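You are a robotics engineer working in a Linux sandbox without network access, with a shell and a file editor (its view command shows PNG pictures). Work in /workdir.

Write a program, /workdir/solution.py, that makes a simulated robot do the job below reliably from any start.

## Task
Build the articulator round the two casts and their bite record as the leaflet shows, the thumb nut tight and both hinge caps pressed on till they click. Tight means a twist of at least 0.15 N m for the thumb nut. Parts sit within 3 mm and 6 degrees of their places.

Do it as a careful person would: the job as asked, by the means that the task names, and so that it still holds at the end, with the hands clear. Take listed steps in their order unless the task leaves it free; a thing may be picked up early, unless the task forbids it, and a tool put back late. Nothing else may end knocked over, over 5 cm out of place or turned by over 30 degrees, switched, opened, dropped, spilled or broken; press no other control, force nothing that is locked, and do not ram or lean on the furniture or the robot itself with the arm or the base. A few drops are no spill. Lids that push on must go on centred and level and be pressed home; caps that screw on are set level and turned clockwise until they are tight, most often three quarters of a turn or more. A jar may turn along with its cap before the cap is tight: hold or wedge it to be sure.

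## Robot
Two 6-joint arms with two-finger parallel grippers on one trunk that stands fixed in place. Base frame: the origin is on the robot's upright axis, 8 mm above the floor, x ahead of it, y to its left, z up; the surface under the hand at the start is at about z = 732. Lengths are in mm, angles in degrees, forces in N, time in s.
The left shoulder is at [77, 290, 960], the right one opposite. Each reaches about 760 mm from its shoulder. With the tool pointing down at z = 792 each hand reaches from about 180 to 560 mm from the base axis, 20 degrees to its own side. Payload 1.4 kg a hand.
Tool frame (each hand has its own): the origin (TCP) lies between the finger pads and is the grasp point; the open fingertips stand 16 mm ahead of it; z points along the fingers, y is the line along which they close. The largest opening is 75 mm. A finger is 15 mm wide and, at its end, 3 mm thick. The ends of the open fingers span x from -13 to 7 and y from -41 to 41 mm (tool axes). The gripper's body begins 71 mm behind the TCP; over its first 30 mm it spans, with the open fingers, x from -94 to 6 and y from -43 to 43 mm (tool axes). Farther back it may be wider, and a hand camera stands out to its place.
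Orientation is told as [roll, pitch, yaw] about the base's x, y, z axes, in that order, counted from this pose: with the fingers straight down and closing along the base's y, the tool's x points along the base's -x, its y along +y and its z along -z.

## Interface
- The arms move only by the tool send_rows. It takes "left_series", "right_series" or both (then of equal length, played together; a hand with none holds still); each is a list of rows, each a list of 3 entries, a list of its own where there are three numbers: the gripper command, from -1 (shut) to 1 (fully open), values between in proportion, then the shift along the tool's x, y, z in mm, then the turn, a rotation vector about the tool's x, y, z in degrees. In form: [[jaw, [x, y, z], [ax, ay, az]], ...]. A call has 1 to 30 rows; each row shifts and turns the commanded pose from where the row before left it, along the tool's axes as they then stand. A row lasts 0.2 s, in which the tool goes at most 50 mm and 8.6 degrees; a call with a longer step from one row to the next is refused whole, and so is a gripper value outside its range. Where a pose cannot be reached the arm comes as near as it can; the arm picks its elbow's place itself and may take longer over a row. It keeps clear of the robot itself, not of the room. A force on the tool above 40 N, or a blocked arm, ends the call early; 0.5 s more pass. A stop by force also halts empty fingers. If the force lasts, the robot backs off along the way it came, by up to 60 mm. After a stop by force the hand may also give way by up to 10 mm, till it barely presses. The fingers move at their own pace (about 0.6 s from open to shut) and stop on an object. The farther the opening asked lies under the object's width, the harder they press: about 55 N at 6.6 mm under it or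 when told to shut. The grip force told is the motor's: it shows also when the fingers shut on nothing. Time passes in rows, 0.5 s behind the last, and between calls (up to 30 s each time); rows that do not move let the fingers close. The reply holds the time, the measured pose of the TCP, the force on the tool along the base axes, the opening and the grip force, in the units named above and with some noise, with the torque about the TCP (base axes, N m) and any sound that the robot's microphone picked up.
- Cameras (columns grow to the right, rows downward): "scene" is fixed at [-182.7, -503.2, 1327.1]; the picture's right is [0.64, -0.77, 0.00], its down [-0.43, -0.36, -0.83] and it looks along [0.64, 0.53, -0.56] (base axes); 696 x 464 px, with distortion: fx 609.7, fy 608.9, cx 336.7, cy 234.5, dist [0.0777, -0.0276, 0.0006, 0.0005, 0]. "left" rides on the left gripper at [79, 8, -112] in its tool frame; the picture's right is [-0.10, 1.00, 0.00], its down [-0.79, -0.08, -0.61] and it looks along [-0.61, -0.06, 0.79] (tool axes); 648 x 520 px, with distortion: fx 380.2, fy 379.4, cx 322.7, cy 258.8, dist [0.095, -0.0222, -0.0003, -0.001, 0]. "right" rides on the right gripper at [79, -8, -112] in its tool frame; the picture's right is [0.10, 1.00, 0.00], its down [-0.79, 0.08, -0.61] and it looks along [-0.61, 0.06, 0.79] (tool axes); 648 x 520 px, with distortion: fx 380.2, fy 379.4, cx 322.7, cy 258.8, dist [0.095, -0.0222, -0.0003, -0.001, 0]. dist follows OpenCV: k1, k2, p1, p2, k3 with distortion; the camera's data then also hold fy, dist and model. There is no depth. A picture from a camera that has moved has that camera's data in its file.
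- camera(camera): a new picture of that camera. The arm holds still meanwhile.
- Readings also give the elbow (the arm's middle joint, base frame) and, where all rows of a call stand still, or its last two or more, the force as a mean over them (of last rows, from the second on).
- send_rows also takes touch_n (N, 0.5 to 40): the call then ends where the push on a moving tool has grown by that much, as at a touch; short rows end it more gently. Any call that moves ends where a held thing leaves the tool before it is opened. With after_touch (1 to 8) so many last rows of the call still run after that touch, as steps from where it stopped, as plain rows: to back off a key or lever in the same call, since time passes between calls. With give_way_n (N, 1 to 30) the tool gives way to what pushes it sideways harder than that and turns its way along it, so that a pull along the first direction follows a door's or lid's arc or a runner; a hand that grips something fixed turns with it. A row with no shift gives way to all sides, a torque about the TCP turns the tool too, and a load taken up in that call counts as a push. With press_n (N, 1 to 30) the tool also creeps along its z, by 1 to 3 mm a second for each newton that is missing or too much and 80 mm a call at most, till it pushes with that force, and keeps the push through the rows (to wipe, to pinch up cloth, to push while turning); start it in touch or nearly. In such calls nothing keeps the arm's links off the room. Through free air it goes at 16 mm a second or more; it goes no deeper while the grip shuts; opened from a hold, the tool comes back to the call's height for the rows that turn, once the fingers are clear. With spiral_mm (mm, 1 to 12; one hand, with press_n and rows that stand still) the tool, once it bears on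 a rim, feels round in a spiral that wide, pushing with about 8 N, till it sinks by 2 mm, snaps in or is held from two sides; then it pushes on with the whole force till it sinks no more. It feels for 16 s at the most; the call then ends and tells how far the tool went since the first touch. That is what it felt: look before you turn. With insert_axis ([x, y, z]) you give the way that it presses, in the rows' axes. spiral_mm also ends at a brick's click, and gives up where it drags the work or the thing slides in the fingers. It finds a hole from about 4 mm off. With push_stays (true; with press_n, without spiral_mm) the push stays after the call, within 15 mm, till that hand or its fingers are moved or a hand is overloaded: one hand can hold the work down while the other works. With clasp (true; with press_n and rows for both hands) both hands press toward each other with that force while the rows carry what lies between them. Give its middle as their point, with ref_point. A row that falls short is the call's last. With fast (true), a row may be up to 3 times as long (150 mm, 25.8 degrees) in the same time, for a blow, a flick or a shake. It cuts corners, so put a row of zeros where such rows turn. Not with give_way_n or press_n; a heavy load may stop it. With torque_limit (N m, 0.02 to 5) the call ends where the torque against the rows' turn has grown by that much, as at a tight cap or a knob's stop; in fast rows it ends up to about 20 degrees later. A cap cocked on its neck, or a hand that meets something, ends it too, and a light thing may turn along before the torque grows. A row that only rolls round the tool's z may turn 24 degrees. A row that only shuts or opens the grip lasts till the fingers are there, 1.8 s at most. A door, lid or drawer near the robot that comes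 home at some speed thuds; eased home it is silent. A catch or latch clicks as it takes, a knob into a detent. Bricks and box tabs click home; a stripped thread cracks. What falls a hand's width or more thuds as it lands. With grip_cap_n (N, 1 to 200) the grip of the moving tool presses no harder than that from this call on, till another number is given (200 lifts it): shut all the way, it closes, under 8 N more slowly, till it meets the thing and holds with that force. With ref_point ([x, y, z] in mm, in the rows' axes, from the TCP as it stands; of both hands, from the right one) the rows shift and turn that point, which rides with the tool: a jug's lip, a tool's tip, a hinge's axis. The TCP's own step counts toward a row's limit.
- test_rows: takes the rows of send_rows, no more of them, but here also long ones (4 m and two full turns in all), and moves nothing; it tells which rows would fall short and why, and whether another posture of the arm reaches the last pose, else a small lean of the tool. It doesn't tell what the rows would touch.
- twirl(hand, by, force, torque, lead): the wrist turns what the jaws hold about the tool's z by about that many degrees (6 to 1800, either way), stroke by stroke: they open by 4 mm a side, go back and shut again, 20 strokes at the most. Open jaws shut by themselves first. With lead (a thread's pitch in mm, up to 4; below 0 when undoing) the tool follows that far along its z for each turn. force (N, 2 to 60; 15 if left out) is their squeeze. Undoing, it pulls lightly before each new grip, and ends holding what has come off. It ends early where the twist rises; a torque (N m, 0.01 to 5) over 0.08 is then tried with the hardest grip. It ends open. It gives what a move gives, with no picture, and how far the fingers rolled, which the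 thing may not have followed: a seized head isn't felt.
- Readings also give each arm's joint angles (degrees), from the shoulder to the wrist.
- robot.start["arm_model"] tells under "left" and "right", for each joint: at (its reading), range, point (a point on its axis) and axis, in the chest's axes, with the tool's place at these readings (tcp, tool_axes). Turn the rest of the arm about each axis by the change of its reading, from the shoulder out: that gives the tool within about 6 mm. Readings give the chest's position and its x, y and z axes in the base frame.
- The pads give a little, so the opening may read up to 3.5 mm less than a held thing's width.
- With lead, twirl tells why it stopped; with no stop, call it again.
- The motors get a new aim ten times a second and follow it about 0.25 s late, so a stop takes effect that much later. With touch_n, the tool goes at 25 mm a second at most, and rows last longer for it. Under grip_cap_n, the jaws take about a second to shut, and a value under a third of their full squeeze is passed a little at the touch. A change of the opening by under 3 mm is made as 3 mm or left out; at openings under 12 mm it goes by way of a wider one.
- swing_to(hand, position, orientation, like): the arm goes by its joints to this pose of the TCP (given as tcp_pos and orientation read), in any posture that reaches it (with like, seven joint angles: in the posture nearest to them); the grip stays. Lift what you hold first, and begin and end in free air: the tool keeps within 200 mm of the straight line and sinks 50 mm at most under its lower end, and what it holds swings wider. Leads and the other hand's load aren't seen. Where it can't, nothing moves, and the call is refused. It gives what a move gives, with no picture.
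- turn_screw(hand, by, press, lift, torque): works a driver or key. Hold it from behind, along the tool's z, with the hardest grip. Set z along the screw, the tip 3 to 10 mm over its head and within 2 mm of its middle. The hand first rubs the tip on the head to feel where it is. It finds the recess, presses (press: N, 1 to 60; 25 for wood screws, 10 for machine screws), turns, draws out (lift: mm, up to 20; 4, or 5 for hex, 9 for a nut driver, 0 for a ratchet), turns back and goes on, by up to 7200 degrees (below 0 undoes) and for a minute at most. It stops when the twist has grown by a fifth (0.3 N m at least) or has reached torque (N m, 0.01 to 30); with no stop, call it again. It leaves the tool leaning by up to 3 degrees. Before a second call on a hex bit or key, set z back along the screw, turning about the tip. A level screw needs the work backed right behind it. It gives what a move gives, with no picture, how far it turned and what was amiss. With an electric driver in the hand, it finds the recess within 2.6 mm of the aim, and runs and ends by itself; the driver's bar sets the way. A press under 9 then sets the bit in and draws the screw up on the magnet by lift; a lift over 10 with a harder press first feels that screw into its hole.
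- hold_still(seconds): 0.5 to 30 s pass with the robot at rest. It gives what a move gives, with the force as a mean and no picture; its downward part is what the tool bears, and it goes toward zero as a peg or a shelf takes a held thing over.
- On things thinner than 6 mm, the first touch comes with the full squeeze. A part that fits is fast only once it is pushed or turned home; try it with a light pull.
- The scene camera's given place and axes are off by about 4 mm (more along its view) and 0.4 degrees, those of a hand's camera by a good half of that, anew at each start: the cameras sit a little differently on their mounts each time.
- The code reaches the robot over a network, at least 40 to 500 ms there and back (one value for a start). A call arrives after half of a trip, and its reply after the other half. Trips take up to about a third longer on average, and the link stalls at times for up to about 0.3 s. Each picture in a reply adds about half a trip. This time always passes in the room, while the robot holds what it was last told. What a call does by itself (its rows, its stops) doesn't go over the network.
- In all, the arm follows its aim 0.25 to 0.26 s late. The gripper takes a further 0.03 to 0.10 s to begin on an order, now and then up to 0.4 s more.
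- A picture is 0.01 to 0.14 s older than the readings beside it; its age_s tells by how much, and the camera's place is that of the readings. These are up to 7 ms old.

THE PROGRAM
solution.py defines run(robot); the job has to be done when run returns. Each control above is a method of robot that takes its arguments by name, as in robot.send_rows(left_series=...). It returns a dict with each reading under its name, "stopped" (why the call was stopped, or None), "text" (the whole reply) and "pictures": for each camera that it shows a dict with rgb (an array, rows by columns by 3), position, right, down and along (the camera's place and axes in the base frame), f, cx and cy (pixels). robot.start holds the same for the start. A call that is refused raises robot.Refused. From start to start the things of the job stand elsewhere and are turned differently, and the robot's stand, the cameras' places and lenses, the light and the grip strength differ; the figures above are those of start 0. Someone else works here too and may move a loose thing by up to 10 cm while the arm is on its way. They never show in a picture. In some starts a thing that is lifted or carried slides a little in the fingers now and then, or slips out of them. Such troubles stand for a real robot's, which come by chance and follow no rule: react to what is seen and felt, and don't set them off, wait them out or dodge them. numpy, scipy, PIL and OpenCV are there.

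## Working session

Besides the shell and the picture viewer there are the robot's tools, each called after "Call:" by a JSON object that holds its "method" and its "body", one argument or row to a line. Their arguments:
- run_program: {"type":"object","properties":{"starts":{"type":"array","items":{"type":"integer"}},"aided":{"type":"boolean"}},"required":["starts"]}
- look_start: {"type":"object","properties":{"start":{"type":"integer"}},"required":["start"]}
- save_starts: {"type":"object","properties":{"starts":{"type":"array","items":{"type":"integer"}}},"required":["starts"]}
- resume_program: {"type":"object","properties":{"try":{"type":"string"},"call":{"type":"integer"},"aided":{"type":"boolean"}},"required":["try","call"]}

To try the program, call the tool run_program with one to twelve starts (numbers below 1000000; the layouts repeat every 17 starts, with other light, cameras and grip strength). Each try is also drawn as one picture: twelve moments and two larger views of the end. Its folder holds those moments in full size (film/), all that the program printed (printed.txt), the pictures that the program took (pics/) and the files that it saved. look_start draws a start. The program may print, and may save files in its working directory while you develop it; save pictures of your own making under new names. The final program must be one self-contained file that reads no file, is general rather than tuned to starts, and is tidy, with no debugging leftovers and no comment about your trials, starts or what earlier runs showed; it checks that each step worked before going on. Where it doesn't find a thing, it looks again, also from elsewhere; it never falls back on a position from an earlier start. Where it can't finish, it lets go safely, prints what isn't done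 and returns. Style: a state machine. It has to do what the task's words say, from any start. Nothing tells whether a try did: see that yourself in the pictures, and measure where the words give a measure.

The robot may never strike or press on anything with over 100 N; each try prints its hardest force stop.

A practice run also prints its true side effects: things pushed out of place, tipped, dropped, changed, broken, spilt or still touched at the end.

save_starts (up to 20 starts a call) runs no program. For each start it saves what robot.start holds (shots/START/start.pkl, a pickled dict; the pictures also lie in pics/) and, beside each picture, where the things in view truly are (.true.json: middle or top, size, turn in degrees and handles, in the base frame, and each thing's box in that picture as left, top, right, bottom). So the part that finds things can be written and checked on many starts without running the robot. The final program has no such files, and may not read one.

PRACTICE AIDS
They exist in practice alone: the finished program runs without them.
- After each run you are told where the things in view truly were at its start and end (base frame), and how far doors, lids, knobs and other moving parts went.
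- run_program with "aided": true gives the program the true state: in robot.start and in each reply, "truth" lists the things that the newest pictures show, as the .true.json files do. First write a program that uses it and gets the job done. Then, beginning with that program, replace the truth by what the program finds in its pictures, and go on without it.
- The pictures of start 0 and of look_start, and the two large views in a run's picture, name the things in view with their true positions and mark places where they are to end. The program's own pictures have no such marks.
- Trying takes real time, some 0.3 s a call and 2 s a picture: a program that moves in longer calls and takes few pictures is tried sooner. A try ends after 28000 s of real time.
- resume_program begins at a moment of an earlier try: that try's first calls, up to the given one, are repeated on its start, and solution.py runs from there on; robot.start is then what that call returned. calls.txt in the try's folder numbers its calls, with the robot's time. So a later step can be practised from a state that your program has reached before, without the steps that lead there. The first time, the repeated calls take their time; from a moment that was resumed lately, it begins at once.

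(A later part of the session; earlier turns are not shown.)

```bash
cd /workdir && cat src/d_view.py src/e_kinematics.py src/f_belief.py
```

```text
# ---------------------------------------------------------------------------
# Pictures, and fitting a shape's edges to them
# ---------------------------------------------------------------------------

HUES = {"blue": (220, 16, 0.45, 1), "yellow": (42, 12, 0.33, 0.66), "purple": (288, 24, 0.33, 1),
        "green": (122, 38, 0.15, 0.5), "red": (3, 12, 0.5, 1), "brass": (40, 12, 0.62, 1), "wood": (29, 8, 0.38, 0.7)}
VIVID = (2.2 * np.eye(3) - 1.2 / 3).astype(np.float32)
EDGE_VARIANCE = 4.0
SEARCH_PAD = 100


def ramp(values, zero, one):
    return np.clip((values - zero) / (one - zero), 0, 1)


def padded(image, value):
    return cv2.copyMakeBorder(image, *[SEARCH_PAD] * 4, cv2.BORDER_CONSTANT, value=value)


def edge_maps(image):
    """How clearly an edge runs through each pixel, for eight directions."""
    smooth = cv2.GaussianBlur(cv2.transform(image, VIVID), (0, 0), 0.8)
    total = np.ones((1, 3))
    dx, dy = (cv2.Sobel(smooth, cv2.CV_32F, *d) for d in ((1, 0), (0, 1)))
    xx, xy, yy = (cv2.transform(product, total) for product in (dx * dx, dx * dy, dy * dy))
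    strength = xx + yy + 3 * (16 + 0.027 * cv2.transform(smooth, total)) ** 2
    cosine, sine, maps = (xx - yy) / strength, 2 * xy / strength, []
    for angle in np.arange(8) * np.pi / 4:
        aligned = np.maximum(cv2.addWeighted(cosine, np.cos(angle), sine, np.sin(angle), 0), 0)
        maps.append(padded(cv2.blur(cv2.dilate(aligned * aligned * aligned, np.ones((3, 3))), (3, 3)), 0.2))
    return maps


def direction_bins(normals):
    return np.round(np.arctan2(normals[:, 1], normals[:, 0]) / np.pi * 8).astype(int) % 8


class View:
    """One picture. All points are in the camera's own axes."""

    def __init__(self, picture):
        self.rgb = np.ascontiguousarray(picture["rgb"])
        self.height, self.width = self.rgb.shape[:2]
        self.focal = np.array([picture["f"], picture.get("fy", picture["f"])])
        self.centre = np.array([picture["cx"], picture["cy"]])
        self.dist = np.array(picture.get("dist", np.zeros(5)), float)
        axes = np.column_stack([picture[k] for k in ("right", "down", "along")])
        self.told = pose(picture["position"], Rotation.from_matrix(axes).as_matrix())
        self.image = cv2.GaussianBlur(self.rgb.astype(np.float32), (0, 0), 0.6)
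        self.colours = {}

    def tones(self):
        """Hue, saturation and brightness, with the bench as the neutral colour of brightness 1."""
        pixels = self.image[::6, ::6].reshape(-1, 3)
        plain = pixels[(pixels.min(1) > 0.75 * pixels.max(1)) & (pixels[:, 1] > 0.6 * np.percentile(pixels, 85))]
        bench = np.median(plain if len(plain) > 50 else pixels, 0) + 1
        return cv2.split(cv2.cvtColor(cv2.GaussianBlur(self.image, (0, 0), 0.6) / bench, cv2.COLOR_RGB2HSV))

    def colour(self, name):
        """How well each pixel matches a colour, from 0 to 1."""
        if name not in self.colours:
            hue, saturation, brightness = self.tones
            if name == "black":
                match = ramp(brightness, 0.6, 0.4) * ramp(saturation * brightness, 0.16, 0.08)
            elif name == "white":
                match = ramp(brightness, 1.0, 1.3) * ramp(saturation, 0.35, 0.25)
            else:
                middle, width, least, most = HUES[name]
                match = (ramp(np.abs(wrap(hue - middle)), 1.5 * width, 0.7 * width) * ramp(brightness, 0.15, 0.3)
                         * ramp(saturation, 0.6 * least, least) * ramp(saturation, most + 0.12, most))
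            self.colours[name] = match.astype(np.float32)
        return self.colours[name]

    def edges(self):
        return edge_maps(self.image)

    def project(self, points):
        x, y = (points[..., i] / np.maximum(points[..., 2], 1.0) for i in (0, 1))
        k1, k2, p1, p2 = self.dist[:4]
        r2 = np.minimum(x * x + y * y, 2.0)
        gain = 1 + k1 * r2 + k2 * r2 * r2
        return np.stack([x * gain + 2 * p1 * x * y + p2 * (r2 + 2 * x * x),
                         y * gain + p1 * (r2 + 2 * y * y) + 2 * p2 * x * y], -1) * self.focal + self.centre

    def rays(self, pixels):
        flat = ((np.asarray(pixels, float) - self.centre) / self.focal).reshape(-1, 1, 2)
        flat = cv2.undistortPoints(flat, np.eye(3), self.dist).reshape(-1, 2)
        return unit(np.c_[flat, np.ones(len(flat))])

    def inside(self, pixels, margin=4):
        return ((pixels > margin) & (pixels < np.array([self.width, self.height]) - 1 - margin)).all(-1)

    def sample(self, pixels, image=None):
        image = self.image if image is None else image
        return cv2.remap(image, pixels.astype(np.float32), None, cv2.INTER_LINEAR, borderMode=cv2.BORDER_REPLICATE)


class Outline:
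    """The edges of a shape as they should show in a view, and the steps of colour found across them."""

    def __init__(self, view, shape, at, screens=(), reach=6):
        points, tangents, outward, weight, contour = shape.seen_from(inverse(at)[:3, 3])
        placed = apply(at, points)
        self.whole = weight[contour].sum()
        keep = view.inside(view.project(placed)) & (placed[:, 2] > 20)
        beside = placed + 0.008 * placed[:, 2:] * (outward @ at[:3, :3].T)
        tested = np.vstack([placed - 1.5 * unit(placed), beside - 3.5 * unit(beside)])
        keep &= ~hidden(screens, np.zeros(3), tested).reshape(2, -1).any(0)
        self.view, self.points, self.weight, self.contour = view, points[keep], weight[keep], contour[keep]
        self.pixels = view.project(placed[keep])
        along = view.project(apply(at, self.points + 0.5 * tangents[keep])) - self.pixels
        self.normals = unit(along)[:, ::-1] * [1, -1]
        out = view.project(apply(at, self.points + 0.5 * outward[keep])) - self.pixels
        self.normals *= np.where((self.normals * out).sum(1) < 0, -1, 1)[:, None]
        self.length = norm(along) * 2 * shape.spacing
        if reach and len(self.points) > 8:
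            self.find_steps(unit(along), reach, shape.colour)

    def find_steps(self, along, reach, colour):
        offsets = np.arange(-reach - 2, reach + 2.01, 0.5)
        line = self.pixels[:, None] + offsets[:, None] * self.normals[:, None]
        profile = sum(self.view.sample(line + k * along[:, None]) for k in (-1.5, 0, 1.5)) / 3
        step = norm((profile[:, 4:] - profile[:, :-4]) @ VIVID)
        before, here, after = step[:, :-2], step[:, 1:-1], step[:, 2:]
        peak = (here >= before) & (here > after)
        where = offsets[3:-3] + 0.25 * (after - before) / np.maximum(2 * here - before - after, 1e-6)
        contrast = here / (5.0 + 0.02 * profile[:, 3:-3].mean(2))
        strength = np.where(peak, np.clip(contrast - 0.8, 0, None), 0)
        if colour:
            match = self.view.sample(line, self.view.colour(colour))
            change = np.abs(match[:, 6:] - match[:, :-6])
            strength[self.contour] *= (0.1 + 1.5 * change).clip(0, 1)[self.contour]
        best = np.argsort(-strength, 1)[:, :4]
        self.strength = np.take_along_axis(strength, best, 1)
        self.steps = np.where(self.strength > 0, np.take_along_axis(where, best, 1), 99.0)

    def misses(self, at, scale):
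        """For each sample the distance in pixels to its likeliest step, and how clear that step is."""
        moved = ((self.view.project(apply(at, self.points)) - self.pixels) * self.normals).sum(1)
        miss = self.steps - moved[:, None]
        best = np.argmax(np.sqrt(self.strength) / (1 + (miss / (1.0 + scale)) ** 2) ** 2, 1)[:, None]
        strength = np.take_along_axis(self.strength, best, 1)[:, 0]
        return np.take_along_axis(miss, best, 1)[:, 0], strength ** 2 / (strength ** 2 + 1.0)

    def slopes(self, at):
        """Pixels that each sample moves along its normal per unit twist of the shape."""
        placed = apply(at, self.points)
        here = self.view.project(placed)
        slope = np.stack([((self.view.project(placed + 0.1 * at[:3, i]) - here) * self.normals).sum(1) / 0.1
                          for i in range(3)], 1)
        return np.c_[slope, np.cross(self.points, slope)]


class Fit:
    """A shape's pose in a view, from a guess and that guess's covariance (a twist in the shape's axes)."""

    def __init__(self, view, shape, guess, doubt, screens=(), reach=6, start=None):
        self.at = guess if start is None else start
        self.score, self.seen, self.information, self.pull = 0.0, 0.0, np.zeros((6, 6)), np.zeros(6)
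        prior = np.linalg.inv(doubt)
        scale = reach / 2
        while True:
            self.outline = outline = Outline(view, shape, self.at, screens, max(3, round(2 * scale)))
            if len(outline.points) <= 8:
                self.score = self.seen = 0.0
                return
            slopes = outline.slopes(self.at)
            last = scale < 0.8
            for _ in range(5):
                miss, clear = outline.misses(self.at, scale)
                weight = outline.weight * clear * np.minimum(outline.length, 6) / EDGE_VARIANCE
                weight = weight / (1 + (miss / (1.5 * scale)) ** 2) ** 2
                self.information, pull = slopes.T @ (weight[:, None] * slopes), slopes.T @ (weight * miss)
                trust = min(1.0, 1.0 / scale ** 2)
                step = np.linalg.solve(trust * self.information + prior,
                                       trust * pull - prior @ to_twist(inverse(guess) @ self.at))
                self.at = self.at @ from_twist(step)
                self.pull = pull - self.information @ step
                scale = max(0.7, scale * 0.85)
            if last:
                break
        miss, clear = outline.misses(self.at, scale)
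        share = outline.weight * outline.contour
        self.seen = share.sum() / outline.whole
        self.score = (share * clear * (np.abs(miss) < 1.3)).sum() / max(share.sum(), 1e-6)


def screens_of(shape, at):
    """A shape's solids in the axes that its pose is given in."""
    back = inverse(at)
    return [planes @ back for planes in shape.solids]


def search(view, shape, guesses, screens=(), reach=24, colour=None, keep=1):
    """Slides each guess over the picture; gives the best (score, pose) by edges and by colour."""
    maps, pad, found = view.edges, SEARCH_PAD, []
    if colour is not None:
        colour = padded(view.colour(colour), 0.3)
    shifts = np.arange(-reach, reach + 1, 2)
    penalty = 0.05 * (shifts[:, None] ** 2 + shifts ** 2) / reach ** 2

    def window(image, pixel):
        x, y = pixel
        return image[y - reach:y + reach + 1:2, x - reach:x + reach + 1:2]

    for guess in guesses:
        outline = Outline(view, shape, guess, screens, None)
        chosen = np.flatnonzero(outline.contour)
        if len(chosen) < 10:
            continue
        chosen = chosen[::max(1, len(chosen) // 90)]
        pixels, normals, weight = outline.pixels[chosen] + pad, outline.normals[chosen], outline.weight[chosen]
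        bins = direction_bins(normals)
        score = sum(w * window(maps[b], p) for w, b, p in zip(weight, bins, np.round(pixels).astype(int)))
        if colour is not None:
            inner, outer = (np.round(pixels + k * normals).astype(int) for k in (-3, 3))
            score = 0.5 * score + sum(w * (0.5 * window(colour, a) - 0.25 * window(colour, b))
                                      for w, a, b in zip(weight, inner, outer))
        score = score / weight.sum() - penalty
        row, column = np.unravel_index(np.argmax(score), score.shape)
        middle = pixels.mean(0) - pad
        before, after = view.rays([middle, middle + [shifts[column], shifts[row]]])
        found.append((float(score[row, column]), from_twist(np.r_[0, 0, 0, np.cross(before, after)]) @ guess))
    return sorted(found, key=lambda item: -item[0])[:keep]


# ---------------------------------------------------------------------------
# The arms' kinematics
# ---------------------------------------------------------------------------

SIDE = {"left": 1, "right": -1}
SHOULDER = np.array([60.0, 300.0, 960.0])
SHOULDER_OFFSET, UPPER_ARM, FOREARM, ELBOW_OFFSET, WRIST = 20.0, 264.0, 245.0, 60.0, 74.0
TOOL = np.array([44.0, 0.0, 166.3])
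JOINT_LOW = np.array([-140, -20, 24, -84, 8, -114])
JOINT_HIGH = np.array([160, 112, 150, 84, 172, 114])


def chain(hand, joints):
    """A point on each joint's axis, the axes, and the tool's pose."""
    side = SIDE[hand]
    turned = rot("z", -side * joints[0])
    upper, fore, wrist = (turned @ rot("y", angle) for angle in np.cumsum(joints[1:4]))
    tool = wrist @ rot("x", -side * (joints[4] - 90)) @ rot("z", -side * joints[5])
    points = np.cumsum([SHOULDER * [1, side, 1], SHOULDER_OFFSET * turned[:, 0], UPPER_ARM * upper[:, 2],
                        fore @ [-ELBOW_OFFSET, 0, FOREARM], WRIST * wrist[:, 2], np.zeros(3)], 0)
    axes = np.array([-side * UP, *[turned[:, 1]] * 3, -side * wrist[:, 0], -side * tool[:, 2]])
    return points, axes, pose(points[5] + tool @ TOOL, tool)


def forward(hand, joints):
    return chain(hand, joints)[2]


def backward(hand, tool):
    """The joint angles for a pose of the tool; out of reach, the elbow comes out past its limit."""
    side = SIDE[hand]
    x, y, z = tool[:3, 3] - tool[:3, :3] @ TOOL - SHOULDER * [1, side, 1]
    heading = np.arctan2(y, x)
    local = rot("z", -np.degrees(heading)) @ tool[:3, :3]
    pitch = np.arctan2(local[0, 2], local[2, 2]) % (2 * np.pi)
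    out, up = np.hypot(x, y) - SHOULDER_OFFSET - WRIST * np.sin(pitch), z - WRIST * np.cos(pitch)
    fore = np.hypot(FOREARM, ELBOW_OFFSET)
    bend = np.arccos(min(1.0, max(-1.0, (out ** 2 + up ** 2 - UPPER_ARM ** 2 - fore ** 2) / (2 * UPPER_ARM * fore))))
    shoulder = np.arctan2(out, up) - np.arctan2(fore * np.sin(bend), UPPER_ARM + fore * np.cos(bend))
    elbow = bend + np.arctan2(ELBOW_OFFSET, FOREARM)
    return np.degrees([-side * heading, shoulder, elbow, pitch - shoulder - elbow,
                       np.pi / 2 + side * np.arcsin(min(1.0, max(-1.0, local[1, 2]))),
                       -side * np.arctan2(local[1, 0], local[1, 1])])


def leeway(joints):
    return min((joints - JOINT_LOW).min(), (JOINT_HIGH - joints).min())


def levers(joints):
    """How much of the arm's own weight bends each joint, roughly from -1 to 1."""
    upper, fore, wrist = np.radians(np.cumsum(joints[1:4]))
    beyond_elbow = FOREARM * np.sin(fore) - ELBOW_OFFSET * np.cos(fore) + WRIST * np.sin(wrist)
    return np.array([0, (1.3 * UPPER_ARM * np.sin(upper) + beyond_elbow) / 500, beyond_elbow / 250, np.sin(wrist),
                     np.cos(np.radians(joints[4])) * np.cos(wrist), 0])


def joint_torques(hand, joints, force, point):
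    """N m at each joint for the tool to exert a force at a point."""
    points, axes, _ = chain(hand, joints)
    return (np.cross(point - points, force) * axes).sum(1) / 1000


# ---------------------------------------------------------------------------
# What is known: one Kalman filter over the arms' errors and all poses
# ---------------------------------------------------------------------------

class Belief:
    def __init__(self):
        self.slots, self.doubt = {}, np.zeros((0, 0))

    def loosen(self, node, doubt, keep=0.0):
        """Forgets what is known of a node but for the share keep, and adds the doubt."""
        if node not in self.slots:
            self.slots[node] = slice(len(self.doubt), len(self.doubt) + len(doubt))
            self.doubt = np.pad(self.doubt, (0, len(doubt)))
        slot = self.slots[node]
        self.doubt[slot] *= keep
        self.doubt[:, slot] *= keep
        self.doubt[slot, slot] += doubt

    def relation(self, observer, node):
        """The node's pose in the observer's axes, and its slopes with respect to all errors."""
        slopes = np.zeros((6, len(self.doubt)))
        for sign, end in ((1, node), (-1, observer)):
            for link, slope in end.slopes():
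                slopes[:, self.slots[link]] += sign * slope
        placed = node.placed
        return inverse(observer.placed) @ placed, adjoint(inverse(placed)) @ slopes

    def expect(self, observer, node):
        at, slopes = self.relation(observer, node)
        return at, slopes @ self.doubt @ slopes.T

    def learn(self, observer, node, at, information, pull=0.0, floor=0.0):
        total = np.zeros(len(self.doubt))
        for _ in range(2):
            expected, slopes = self.relation(observer, node)
            shared = self.doubt @ slopes.T
            gain = shared @ np.linalg.inv(np.eye(6) + information @ (slopes @ shared + floor))
            step = gain @ (information @ (to_twist(inverse(expected) @ at) + slopes @ total) + pull) - total
            for link, slot in self.slots.items():
                link.correct(step[slot])
            total += step
        self.doubt -= gain @ information @ shared.T
        self.doubt = (self.doubt + self.doubt.T) / 2


class Node:
    """A pose that rides on a parent's pose."""

    def __init__(self, belief, parent, rest, doubt):
        self.belief = belief
        self.attach(parent, rest, doubt)

    def attach(self, parent, rest, doubt):
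        self.parent, self.rest = parent, rest
        self.belief.loosen(self, doubt)

    @property
    def placed(self):
        return self.parent.placed @ self.rest if self.parent else self.rest

    def slopes(self):
        return [(self, adjoint(self.placed))] + (self.parent.slopes() if self.parent else [])

    def correct(self, step):
        self.rest = self.rest @ from_twist(step)


class Errors:
    def __init__(self, belief, values, deviations):
        self.values = np.array(values, float)
        belief.loosen(self, np.diag(np.square(deviations)))

    def correct(self, step):
        self.values += step


JOINT_OFFSET = (0.6, 0.6, 0.8, 2.5, 2.5, 3.0)
JOINT_SAG = np.array([0, 0.2, 0, 0.3, 0, 0])
JOINT_PLAY = np.array([0.12, 0.05, 0.02, 0.03, 0.08, 0.05])
JOINT_WOBBLE = np.array([0.07, 0.08, 0.1, 0.15, 0.15, 0.2])


class Linkage:
    """Where an arm's tool truly is, from the motors' readings."""

    def __init__(self, belief, hand, joints):
        self.belief, self.hand, self.joints, self.play = belief, hand, joints, np.zeros(6)
        self.base = Errors(belief, np.zeros(3), np.full(3, 8.0))
        self.offset = Errors(belief, np.zeros(6), JOINT_OFFSET)
        self.sag = Errors(belief, JOINT_SAG, np.full(6, 0.3))
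        self.wobble = Errors(belief, np.zeros(6), JOINT_WOBBLE)

    def follow(self, joints):
        step = joints - self.joints
        self.joints, self.play = joints, np.clip(self.play - step, -JOINT_PLAY, JOINT_PLAY)
        keep = 0.97 * np.exp(-np.abs(step).sum() / 40)
        self.wobble.values *= keep
        self.belief.loosen(self.wobble, np.diag(JOINT_WOBBLE ** 2) * (1 - keep ** 2), keep)

    def error(self, joints):
        return self.offset.values + self.sag.values * levers(joints) + self.wobble.values + self.play

    def tool_at(self, joints):
        return shifted(forward(self.hand, joints + self.error(joints)), self.base.values)

    def joints_for(self, tool):
        joints = backward(self.hand, shifted(tool, -self.base.values))
        return joints - self.error(joints - self.offset.values)

    @property
    def placed(self):
        return self.tool_at(self.joints)

    def twists(self, joints):
        """The tool's twist in the base's axes for a degree of each joint."""
        points, axes, _ = chain(self.hand, joints + self.error(joints))
        return np.radians(np.c_[np.cross(points + self.base.values, axes), axes].T)

    def slopes(self):
        twists = self.twists(self.joints)
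        return [(self.base, np.eye(6, 3)), (self.offset, twists), (self.wobble, twists),
                (self.sag, twists * levers(self.joints))]
```

```bash
cd /workdir && cat src/g_hand.py src/h_world.py
```

```text
# ---------------------------------------------------------------------------
# Moving a soft arm exactly: commands lead the joints by their friction and load
# ---------------------------------------------------------------------------

class Setback(Exception):
    """A step did not work."""


CAMERA_MOUNT = {"left": from_twist([80.49, 7.14, -111.49, -0.4973, -0.54676, 1.60152]),
                "right": from_twist([79.49, -6.96, -111.98, -0.53443, -0.48377, 1.41511])}
STIFFNESS = np.radians([80, 80, 80, 10, 10, 10])              # N m per degree
FRICTION = np.array([0.3, 1.35, 0.72, 0.62, 0.6, 0.6])        # degrees that a moving joint trails
SMALLEST_STEP = np.array([0.25, 0.17, 0.6, 0.14, 0.15, 0.5])  # degrees; smaller steps are lost in stick and slip
WIDE_OPEN = 75.0
PAD = np.array([0.0, 0.0, 10.0])


class Hand:
    def __init__(self, robot, belief, name):
        self.robot, self.name = robot, name
        self.reply = robot.start
        self.linkage = Linkage(belief, name, self.read_joints())
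        self.tool = Node(belief, self.linkage, np.eye(4), spread(0.5, 0.1))
        self.camera = Node(belief, self.tool, CAMERA_MOUNT[name], spread(2.5, 0.25))
        self.told_mount = inverse(self.read_pose()) @ View(robot.start["pictures"][name]).told
        self.command, self.load, self.friction = self.joints, np.zeros(6), FRICTION
        self.opening, self.squeeze = WIDE_OPEN, 30.0
        self.in_step = False
        self.other = None

    def reading(self, what):
        return np.array(self.reply[f"{self.name}_{what}"], float)

    def read_pose(self):
        turn = Rotation.from_euler("xyz", self.reading("orientation"), degrees=True)
        return pose(self.reading("tcp_pos"), turn.as_matrix() @ DOWNWARD)

    def read_joints(self):
        """The joint angles, with the rounding of their readings taken out by way of the pose's."""
        joints, told = np.delete(self.reading("joint angles"), 2), self.read_pose()
        points, axes, tool = chain(self.name, joints)
        slopes = np.c_[np.radians(np.cross(axes, tool[:3, 3] - points)), axes, np.eye(6)].T
        misses = np.r_[told[:3, 3] - tool[:3, 3], np.degrees(to_twist(told @ inverse(tool))[3:]), np.zeros(6)]
        return joints + np.linalg.lstsq(slopes, misses, rcond=None)[0]

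    @property
    def joints(self):
        return self.linkage.joints

    @property
    def gap(self):
        return float(self.reading("finger_gap"))

    def joints_for(self, tool):
        return self.linkage.joints_for(tool @ inverse(self.tool.rest))

    def tool_at(self, joints):
        return self.linkage.tool_at(joints) @ self.tool.rest

    def take(self, reply):
        self.reply = reply
        self.linkage.follow(self.read_joints())

    def picture(self):
        view = View(self.robot.camera(camera=self.name)["pictures"][self.name])
        self.linkage.follow(backward(self.name, view.told @ inverse(self.told_mount)))
        return view

    def heard(self, sound):
        return sound in self.reply["text"].lower()

    def synchronise(self):
        """Makes the commanded pose a known one; rows only tell steps from it."""
        here = self.read_pose()
        try:
            self.take(self.robot.swing_to(hand=self.name, position=self.reading("tcp_pos").tolist(),
                                          orientation=self.reading("orientation").tolist()))
            self.in_step = True
        except self.robot.Refused:
            return
        self.command = backward(self.name, here)

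    def rows_to(self, command):
        for count in itertools.count(1):
            poses = [forward(self.name, joints) for joints in np.linspace(self.command, command, count + 1)]
            steps = np.array([to_twist(inverse(a) @ b) for a, b in zip(poses, poses[1:])])
            if norm(steps[:, :3]).max() < 48 and norm(steps[:, 3:]).max() < np.radians(8.4):
                self.command, jaw = command, 2 * self.opening / WIDE_OPEN - 1
                return [[jaw, step[:3].tolist(), np.degrees(step[3:]).tolist()] for step in steps]

    def send(self, commands, **options):
        rows = [row for command in commands for row in self.rows_to(command)]
        for first in range(0, len(rows), 30):
            series = {f"{self.name}_series": rows[first:first + 30]}
            self.take(self.robot.send_rows(**series, grip_cap_n=self.squeeze, **options))
            reasons = [f"{key}: {text}" for key, text in self.reply.items()
                       if text and (key.startswith("stopped") or "out of reach" in key)]
            if reasons:
                self.command, self.in_step = self.joints, False
                raise Setback(reasons[0])

    def follow(self, path, push=0.0, point=PAD, free=True, **options):
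        """Goes through these joint angles and comes to rest, all the while pushing down at a point of the tool."""
        before, path = self.joints, np.vstack([self.joints, path, *[path[-1]] * 3])
        way = np.tanh(np.diff(path[:-3], axis=0) / 0.02)
        lead = self.friction * np.vstack([0.8 * way[0], way, way[-1], way[-1], 0.4 * way[-1]])
        if push:
            lead += [self.lead_for(joints, point, -push * UP) for joints in path]
        self.send(path + self.load + lead, **options)
        if free:
            steady = np.abs(way[-3:].mean(0)) > 0.95
            short = np.clip(path[-1] - self.joints, -1, 1) * steady * np.where(np.abs(path[-1] - before) > 1.5, 1, 0.6)
            self.load = self.load + 0.55 * short
            self.friction = np.clip(self.friction + 0.15 * short * way[-1], 0.7 * FRICTION, 1.6 * FRICTION)

    def line(self, start, goal, pace):
        """Joint angles along a straight way between two sets of them, pace mm apart."""
        a, b = self.tool_at(start), self.tool_at(goal)
        count = int(max(norm(b[:3, 3] - a[:3, 3]), 4 * np.abs(goal - start).max()) / pace) + 1
        swung = np.linspace(start, goal, count + 1)[1:]
        straight = np.array([self.joints_for(pose(position, self.tool_at(joints)[:3, :3]))
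                             for joints, position in zip(swung, np.linspace(a[:3, 3], b[:3, 3], count + 1)[1:])])
        return straight if min(map(leeway, straight)) > -1 else swung

    def glide(self, goal, pace=8.0, free=True):
        joints = self.joints_for(goal)
        if leeway(joints) < -4:
            raise Setback("the arm does not reach there")
        self.follow(self.line(self.joints, joints, pace), free=free)

    def missing(self, goal, point):
        """The shift of a point of the tool, and the turn, that would bring the tool to the goal."""
        here = self.tool.placed
        return np.r_[apply(goal, point) - apply(here, point), to_twist(goal @ inverse(here))[3:]]

    def lead_for(self, joints, point, force, twist=0.0):
        """The lead of the joints for a force at a point of the tool and a twist about the upright."""
        torques = joint_torques(self.name, joints, force, apply(forward(self.name, joints), point))
        return (torques + twist * chain(self.name, joints)[1][:, 2]) / STIFFNESS

    def step_to(self, goal, point, slack=1.0):
        """The joints' step to a goal near by; where the elbow or the trunk joint would jump, the wrist makes up for it."""
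        twists = self.linkage.twists(self.joints)
        twists[:3] += np.cross(twists[3:].T, apply(self.tool.placed, point)).T
        weights, missing, moving = np.array([1, 1, 0.6, 30, 30, 50]), self.missing(goal, point), np.ones(6, bool)
        for joint in (2, 0, 0):
            step = np.linalg.lstsq(weights[:, None] * twists * moving, weights * missing, rcond=1e-6)[0]
            moving[joint] = abs(step[joint]) > SMALLEST_STEP[joint]
        moving &= np.abs(step) > SMALLEST_STEP * [1, slack, 1, slack, slack, slack]
        return moving * (step + np.sign(step) * JOINT_PLAY + self.linkage.play)

    def creep(self, goal, point, push=0.0, free=True):
        path = np.linspace(self.joints, self.joints + self.step_to(goal, point), 3)[1:]
        self.follow(path, push, point, free)

    def settle(self, goal, point=PAD, slack=1.0):
        for _ in range(6):
            step = self.step_to(goal, point, slack)
            if not step.any():
                return
            if np.abs(step).max() > 3:
                self.glide(goal)
            else:
                self.creep(goal, point)

    def relax(self):
        self.send(np.linspace(self.command, self.joints + self.load, 3)[1:])

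    def set_jaws(self, opening, squeeze=None):
        self.opening, self.squeeze = float(np.clip(opening, 0, WIDE_OPEN)), squeeze or self.squeeze
        self.send([self.command] * (3 if opening else 7))


# ---------------------------------------------------------------------------
# Finding the things and keeping track of them
# ---------------------------------------------------------------------------

MODEL_ERROR = spread(0.15, 0.1)
ANYWHERE = spread([40, 40, 0.15], [0.15, 0.15, 15])
NUDGED = spread([4, 4, 0.1], [0.1, 0.1, 5])
PLAY = spread([1.5, 1.5, 0.5], [0.8, 0.8, 2])
SLID = spread(3, 5)
GOOD_FIT = 0.5


class Thing(Node):
    def __init__(self, belief, name, kind, seat=None, base=None):
        self.name, self.kind, self.shape, self.seat, self.base = name, kind, kind.shape, seat, base
        self.found = self.seated = self.fastened = False
        super().__init__(belief, None, np.eye(4), np.zeros((6, 6)))

    def attach(self, parent, rest, doubt):
        super().attach(parent, rest, self.possible(doubt))

    def possible(self, doubt):
        """A round thing's turn about its own axis neither shows nor matters."""
        keep = np.array([1, 1, 1, 1, 1, self.kind.period != ROUND])
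        return doubt * keep * keep[:, None]

    @property
    def middle(self):
        return apply(self.placed, self.shape.middle)

    def turns(self):
        return [upright(0, 0, 0, yaw) for yaw in np.arange(0, 360, self.kind.period)]


class World:
    def __init__(self, robot):
        self.robot, self.belief = robot, Belief()
        self.bench = Node(self.belief, None, pose((0, 0, 738)), spread([0, 0, 15], [0.03, 0.03, 0]))
        self.left, self.right = self.hands = [Hand(robot, self.belief, name) for name in SIDE]
        self.left.other, self.right.other = self.right, self.left
        self.frame, self.leaflet, self.stand = fixtures = [
            Thing(self.belief, *named) for named in (("frame", FRAME), ("leaflet", LEAFLET), ("stand", STAND))]
        self.named = {thing.name: thing for thing in fixtures}
        for name, kind, seat, base in STEPS:
            self.named[name] = Thing(self.belief, name, kind, pose(seat), self.named[base])
        self.things = list(self.named.values())
        self.parts = self.things[len(fixtures):]
        self.site = None

    def study_fingers(self, hand):
        """Finds how the camera sits on its mount from the outlines of the fingers."""
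        fit = Fit(hand.picture(), finger_outlines(hand.gap), *self.belief.expect(hand.camera, hand.tool), reach=20)
        if fit.score > GOOD_FIT:
            self.belief.learn(hand.camera, hand.tool, fit.at, fit.information, fit.pull)

    def look(self, hand):
        """Takes a picture and learns from it; gives the things that it confirms."""
        return Sight(self, hand, hand.picture()).study()

    def jostle(self):
        """The frame and all that is on it may have shifted under a touch."""
        self.belief.loosen(self.frame, NUDGED / 200, 1.0)
        for part in self.parts:
            if part.parent is self.frame:
                self.belief.loosen(part, part.possible(PLAY / 9), 1.0)

    def seat_of(self, part):
        """Where the part belongs: as drawn on the frame, but centred on what it goes onto."""
        drawn = self.frame.placed @ part.seat
        if part.base is self.frame:
            return drawn
        carried = part.base.placed @ inverse(part.base.seat) @ part.seat
        return shifted(drawn, (apply(carried, part.kind.lead) - apply(drawn, part.kind.lead)) * [1, 1, 0])

    def on_bench(self, position):
        if self.site is None:
            return 250 < position[0] < 750 and abs(position[1]) < 400
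        x, y, _ = apply(inverse(self.site), position)
        return -220 < x < 370 and -520 < y < 470


class Sight:
    """What one picture tells of the world."""

    def __init__(self, world, hand, view):
        self.world, self.belief, self.hand, self.camera, self.view = world, world.belief, hand, hand.camera, view

    def study(self):
        world, confirmed = self.world, []
        for thing in world.things:
            if thing.found and self.track(thing):
                confirmed.append(thing)
        for thing in world.things:
            if not thing.found and (thing is world.frame or world.frame.parent) and self.find(thing):
                confirmed.append(thing)
        return confirmed

    def screens(self, thing, at):
        """The solids that may hide the thing, in the camera's axes."""
        screens = screens_of(gripper_shape(round(self.hand.gap)), inverse(self.camera.rest))
        middle, back = apply(at, thing.shape.middle), inverse(self.camera.placed)
        for other in self.world.things:
            if other is not thing and other.found:
                other_at = back @ other.placed
                there = apply(other_at, other.shape.middle)
                if norm(unit(there) - unit(middle)) < other.shape.radius / norm(there) + thing.shape.radius / norm(middle) + 0.05:
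                    screens += screens_of(other.shape, other_at)
        return screens

    def fit(self, thing, expected, doubt, screens):
        """The best fit within the doubt, by way of a search where that spans more than a few pixels."""
        shape, view = thing.shape, self.view
        outline = Outline(view, shape, expected, screens, None)
        if len(outline.points) > 8:
            slopes = outline.slopes(expected)
            blur = np.sqrt(np.percentile(((slopes @ doubt) * slopes).sum(1), 85))
            if blur > 2.5:
                steps = int(min(2.5 * np.sqrt(doubt[5, 5]) * shape.radius / 3, 4))
                guesses = [expected @ from_twist([0, 0, 0, 0, 0, 3 * k / shape.radius]) for k in range(-steps, steps + 1)]
                reach = 2 * int(min(1.5 * blur + 2, 45))
                for _, start in search(view, shape, guesses, screens, reach, thing.kind.colour):
                    return Fit(view, shape, expected, doubt, screens, 8, start)
        return Fit(view, shape, expected, doubt, screens, 5)

    def track(self, thing):
        expected, doubt = self.belief.expect(self.camera, thing)
        middle = apply(expected, thing.shape.middle)
        if middle[2] < 30 or norm(middle[:2]) - thing.shape.radius > middle[2]:
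            return False
        screens = self.screens(thing, expected)
        fit = self.fit(thing, expected, doubt + MODEL_ERROR, screens)
        if fit.seen < 0.2:
            return False
        loose = thing.parent is self.world.bench
        if fit.score < 0.8 and fit.seen > 0.35:
            slack = thing.possible(NUDGED if loose else self.slack(thing))
            moved = self.fit(thing, expected, doubt + MODEL_ERROR + slack, screens)
            if moved.score > max(fit.score + 0.12, GOOD_FIT + 0.05) and moved.seen > 0.3:
                self.belief.loosen(thing, slack, 1.0)
                fit = moved
        if fit.score > GOOD_FIT:
            self.learn(thing, fit)
            return True
        if loose and fit.seen > 0.5 and fit.score < 0.3 and thing is not self.world.leaflet:
            thing.found = False
        return False

    def slack(self, thing):
        """A held thing slides along the pads and turns about the line between them."""
        if thing.parent is not self.hand.tool:
            return PLAY if thing.seated else SLID
        carry = adjoint(inverse(thing.rest) @ pose(PAD))
        return carry @ spread([3, 0.3, 3], [2, 7, 2]) @ carry.T

    def learn(self, thing, fit):
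        error = MODEL_ERROR * (100 if thing is self.world.leaflet else 1)
        self.belief.learn(self.camera, thing, fit.at, fit.information, fit.pull, error)

    def find(self, thing):
        world = self.world
        if thing.name in IN_STAND:
            return False
        bench, doubt = self.belief.expect(self.camera, world.bench)
        if thing is world.leaflet:
            site = inverse(world.bench.placed) @ world.site
            candidates, reach = [[site @ upright(x, y, 0, yaw) for x in range(190, 320, 30)
                                  for y in range(-120, 121, 40) for yaw in (-4, 0, 4)]], 24
        else:
            candidates, reach = (self.blobs if thing.kind.colour else self.sweep)(thing, bench), 16
        best = None
        for rests in candidates:
            screens = self.screens(thing, bench @ rests[0])
            guesses = [bench @ rest for rest in rests]
            for _, start in search(self.view, thing.shape, guesses, screens, reach + 2 * int(thing.shape.radius / 12) % 24,
                                   thing.kind.colour, 3):
                rest = inverse(bench) @ start
                rest = upright(*self.on_plane(bench, start[:3, 3], 0)[:2], 0, yaw_of(rest))
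                carry = adjoint(inverse(rest))
                prior = carry @ doubt @ carry.T + thing.possible(ANYWHERE) + MODEL_ERROR
                fit = Fit(self.view, thing.shape, bench @ rest, prior, screens, 8)
                if self.convincing(thing, fit) and (best is None or fit.score > best[0].score):
                    best = fit, rest
        if best is None:
            return False
        thing.attach(world.bench, best[1], ANYWHERE)
        thing.found = True
        self.learn(thing, best[0])
        if world.site is None:
            world.site = thing.placed
        if thing is world.stand:
            self.fill_stand()
        return True

    def convincing(self, thing, fit):
        if thing is self.world.leaflet:
            return fit.score > 0.45 and fit.seen > 0.2
        if fit.score < 0.6 or fit.seen < 0.6:
            return False
        if not thing.kind.colour:
            return True
        outline = fit.outline
        inner = (outline.pixels - 3 * outline.normals)[outline.contour]
        return self.view.sample(inner[None], self.view.colour(thing.kind.colour)).mean() > 0.3

    def fill_stand(self):
        """The posts and the pin stand in the stand's holes; each is confirmed before it is gripped."""
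        world = self.world
        nearer = min(world.stand.turns(), key=lambda turn: norm(apply(world.stand.placed @ turn, IN_STAND["left post"])
                                                                - world.frame.middle))
        for name, hole in IN_STAND.items():
            thing = world.named[name]
            if thing.parent in (None, world.stand):
                lean = 2.0 if thing.kind is PIN else 0.5
                thing.attach(world.stand, nearer @ pose(hole), spread([0.4, 0.4, 0.3], [lean, lean, 1.5]))
                thing.found = True

    @staticmethod
    def on_plane(bench, ray, height):
        """Where a ray meets the level plane at a height over the bench, in the bench's axes."""
        eye, way = inverse(bench)[:3, 3], ray @ bench[:3, :3]
        return eye + way * (height - eye[2]) / min(way[2], -1e-6)

    def vacant(self, thing, position):
        """Whether the thing could lie there: on the bench, and not where another thing is."""
        position = apply(self.world.bench.placed, position)
        others = [other for other in self.world.things if other.found and other is not thing]
        solids = [solid for other in others for solid in screens_of(other.shape, other.placed)]
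        return self.world.on_bench(position) and not any((planes @ np.r_[position, 1]).max() < 3 for planes in solids)

    def blobs(self, thing, bench):
        """For each patch of the thing's colour and size, the ways in which the thing might lie there."""
        mask = (self.view.colour(thing.kind.colour) > 0.5).astype(np.uint8)
        for corners in gripper_shape(round(self.hand.gap)).corners:
            hull = cv2.convexHull(self.view.project(apply(inverse(self.camera.rest), corners)).astype(np.int32))
            cv2.polylines(cv2.fillConvexPoly(mask, hull, 0), [hull], True, 0, 9)
        mask = cv2.morphologyEx(mask, cv2.MORPH_OPEN, np.ones((3, 3), np.uint8))
        _, _, stats, centres = cv2.connectedComponentsWithStats(mask)
        found = []
        for area, ray in zip(stats[1:, cv2.CC_STAT_AREA], self.view.rays(centres)[1:]):
            position = self.on_plane(bench, ray, thing.shape.middle[2])
            size = thing.shape.radius * self.view.focal[0] / max(apply(bench, position)[2], 1)
            if 0.4 < area / size ** 2 < 5 and self.vacant(thing, position):
                yaws = np.arange(0, thing.kind.period, 15 if thing.shape.radius < 60 else 7.5)
                found.append((-area, [upright(*position[:2], 0, yaw) for yaw in yaws]))
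        return [rests for _, rests in sorted(found, key=lambda item: item[0])[:5]]

    def sweep(self, thing, bench, cell=1.5):
        """The likeliest places of the thing's outline, in the picture redrawn as if taken from straight above."""
        y, x = np.mgrid[-560:660:cell, 180:860:cell].astype(np.float32)
        coarse = np.stack([x, y, np.full_like(x, thing.shape.box[1, 2])], -1)
        pixels = self.view.project(apply(bench, coarse))
        rows, columns = np.nonzero(self.view.inside(pixels))
        if not len(rows):
            return []
        window = np.s_[rows.min():rows.max() + 1, columns.min():columns.max() + 1]
        x, y, pixels = x[window], y[window], pixels[window]
        shown = padded(self.view.inside(pixels).astype(np.float32), 0)
        maps = [layer * shown for layer in edge_maps(self.view.sample(pixels))]
        points, _, outward, _, contour = thing.shape.seen_from(1e4 * UP + 1)
        chosen = np.flatnonzero(contour)[::max(1, contour.sum() // 60)]
        found = []
        for yaw in np.arange(0, thing.kind.period, 4 if thing.kind.period != ROUND else ROUND):
            offsets = np.round(points[chosen] @ rot("z", yaw).T / cell).astype(int) + SEARCH_PAD
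            score = sum(maps[b][row:row + x.shape[0]:2, column:column + x.shape[1]:2]
                        for b, (column, row, _) in zip(direction_bins(outward[chosen] @ rot("z", yaw).T), offsets))
            _, top, _, (column, row) = cv2.minMaxLoc(score)
            position = np.array([x[2 * row, 2 * column], y[2 * row, 2 * column], thing.shape.middle[2]])
            if top > 0.4 * len(chosen) and self.vacant(thing, position):
                found.append((-top, [upright(*position[:2], 0, yaw)]))
        return [rests for _, rests in sorted(found, key=lambda item: item[0])[:4]]
```

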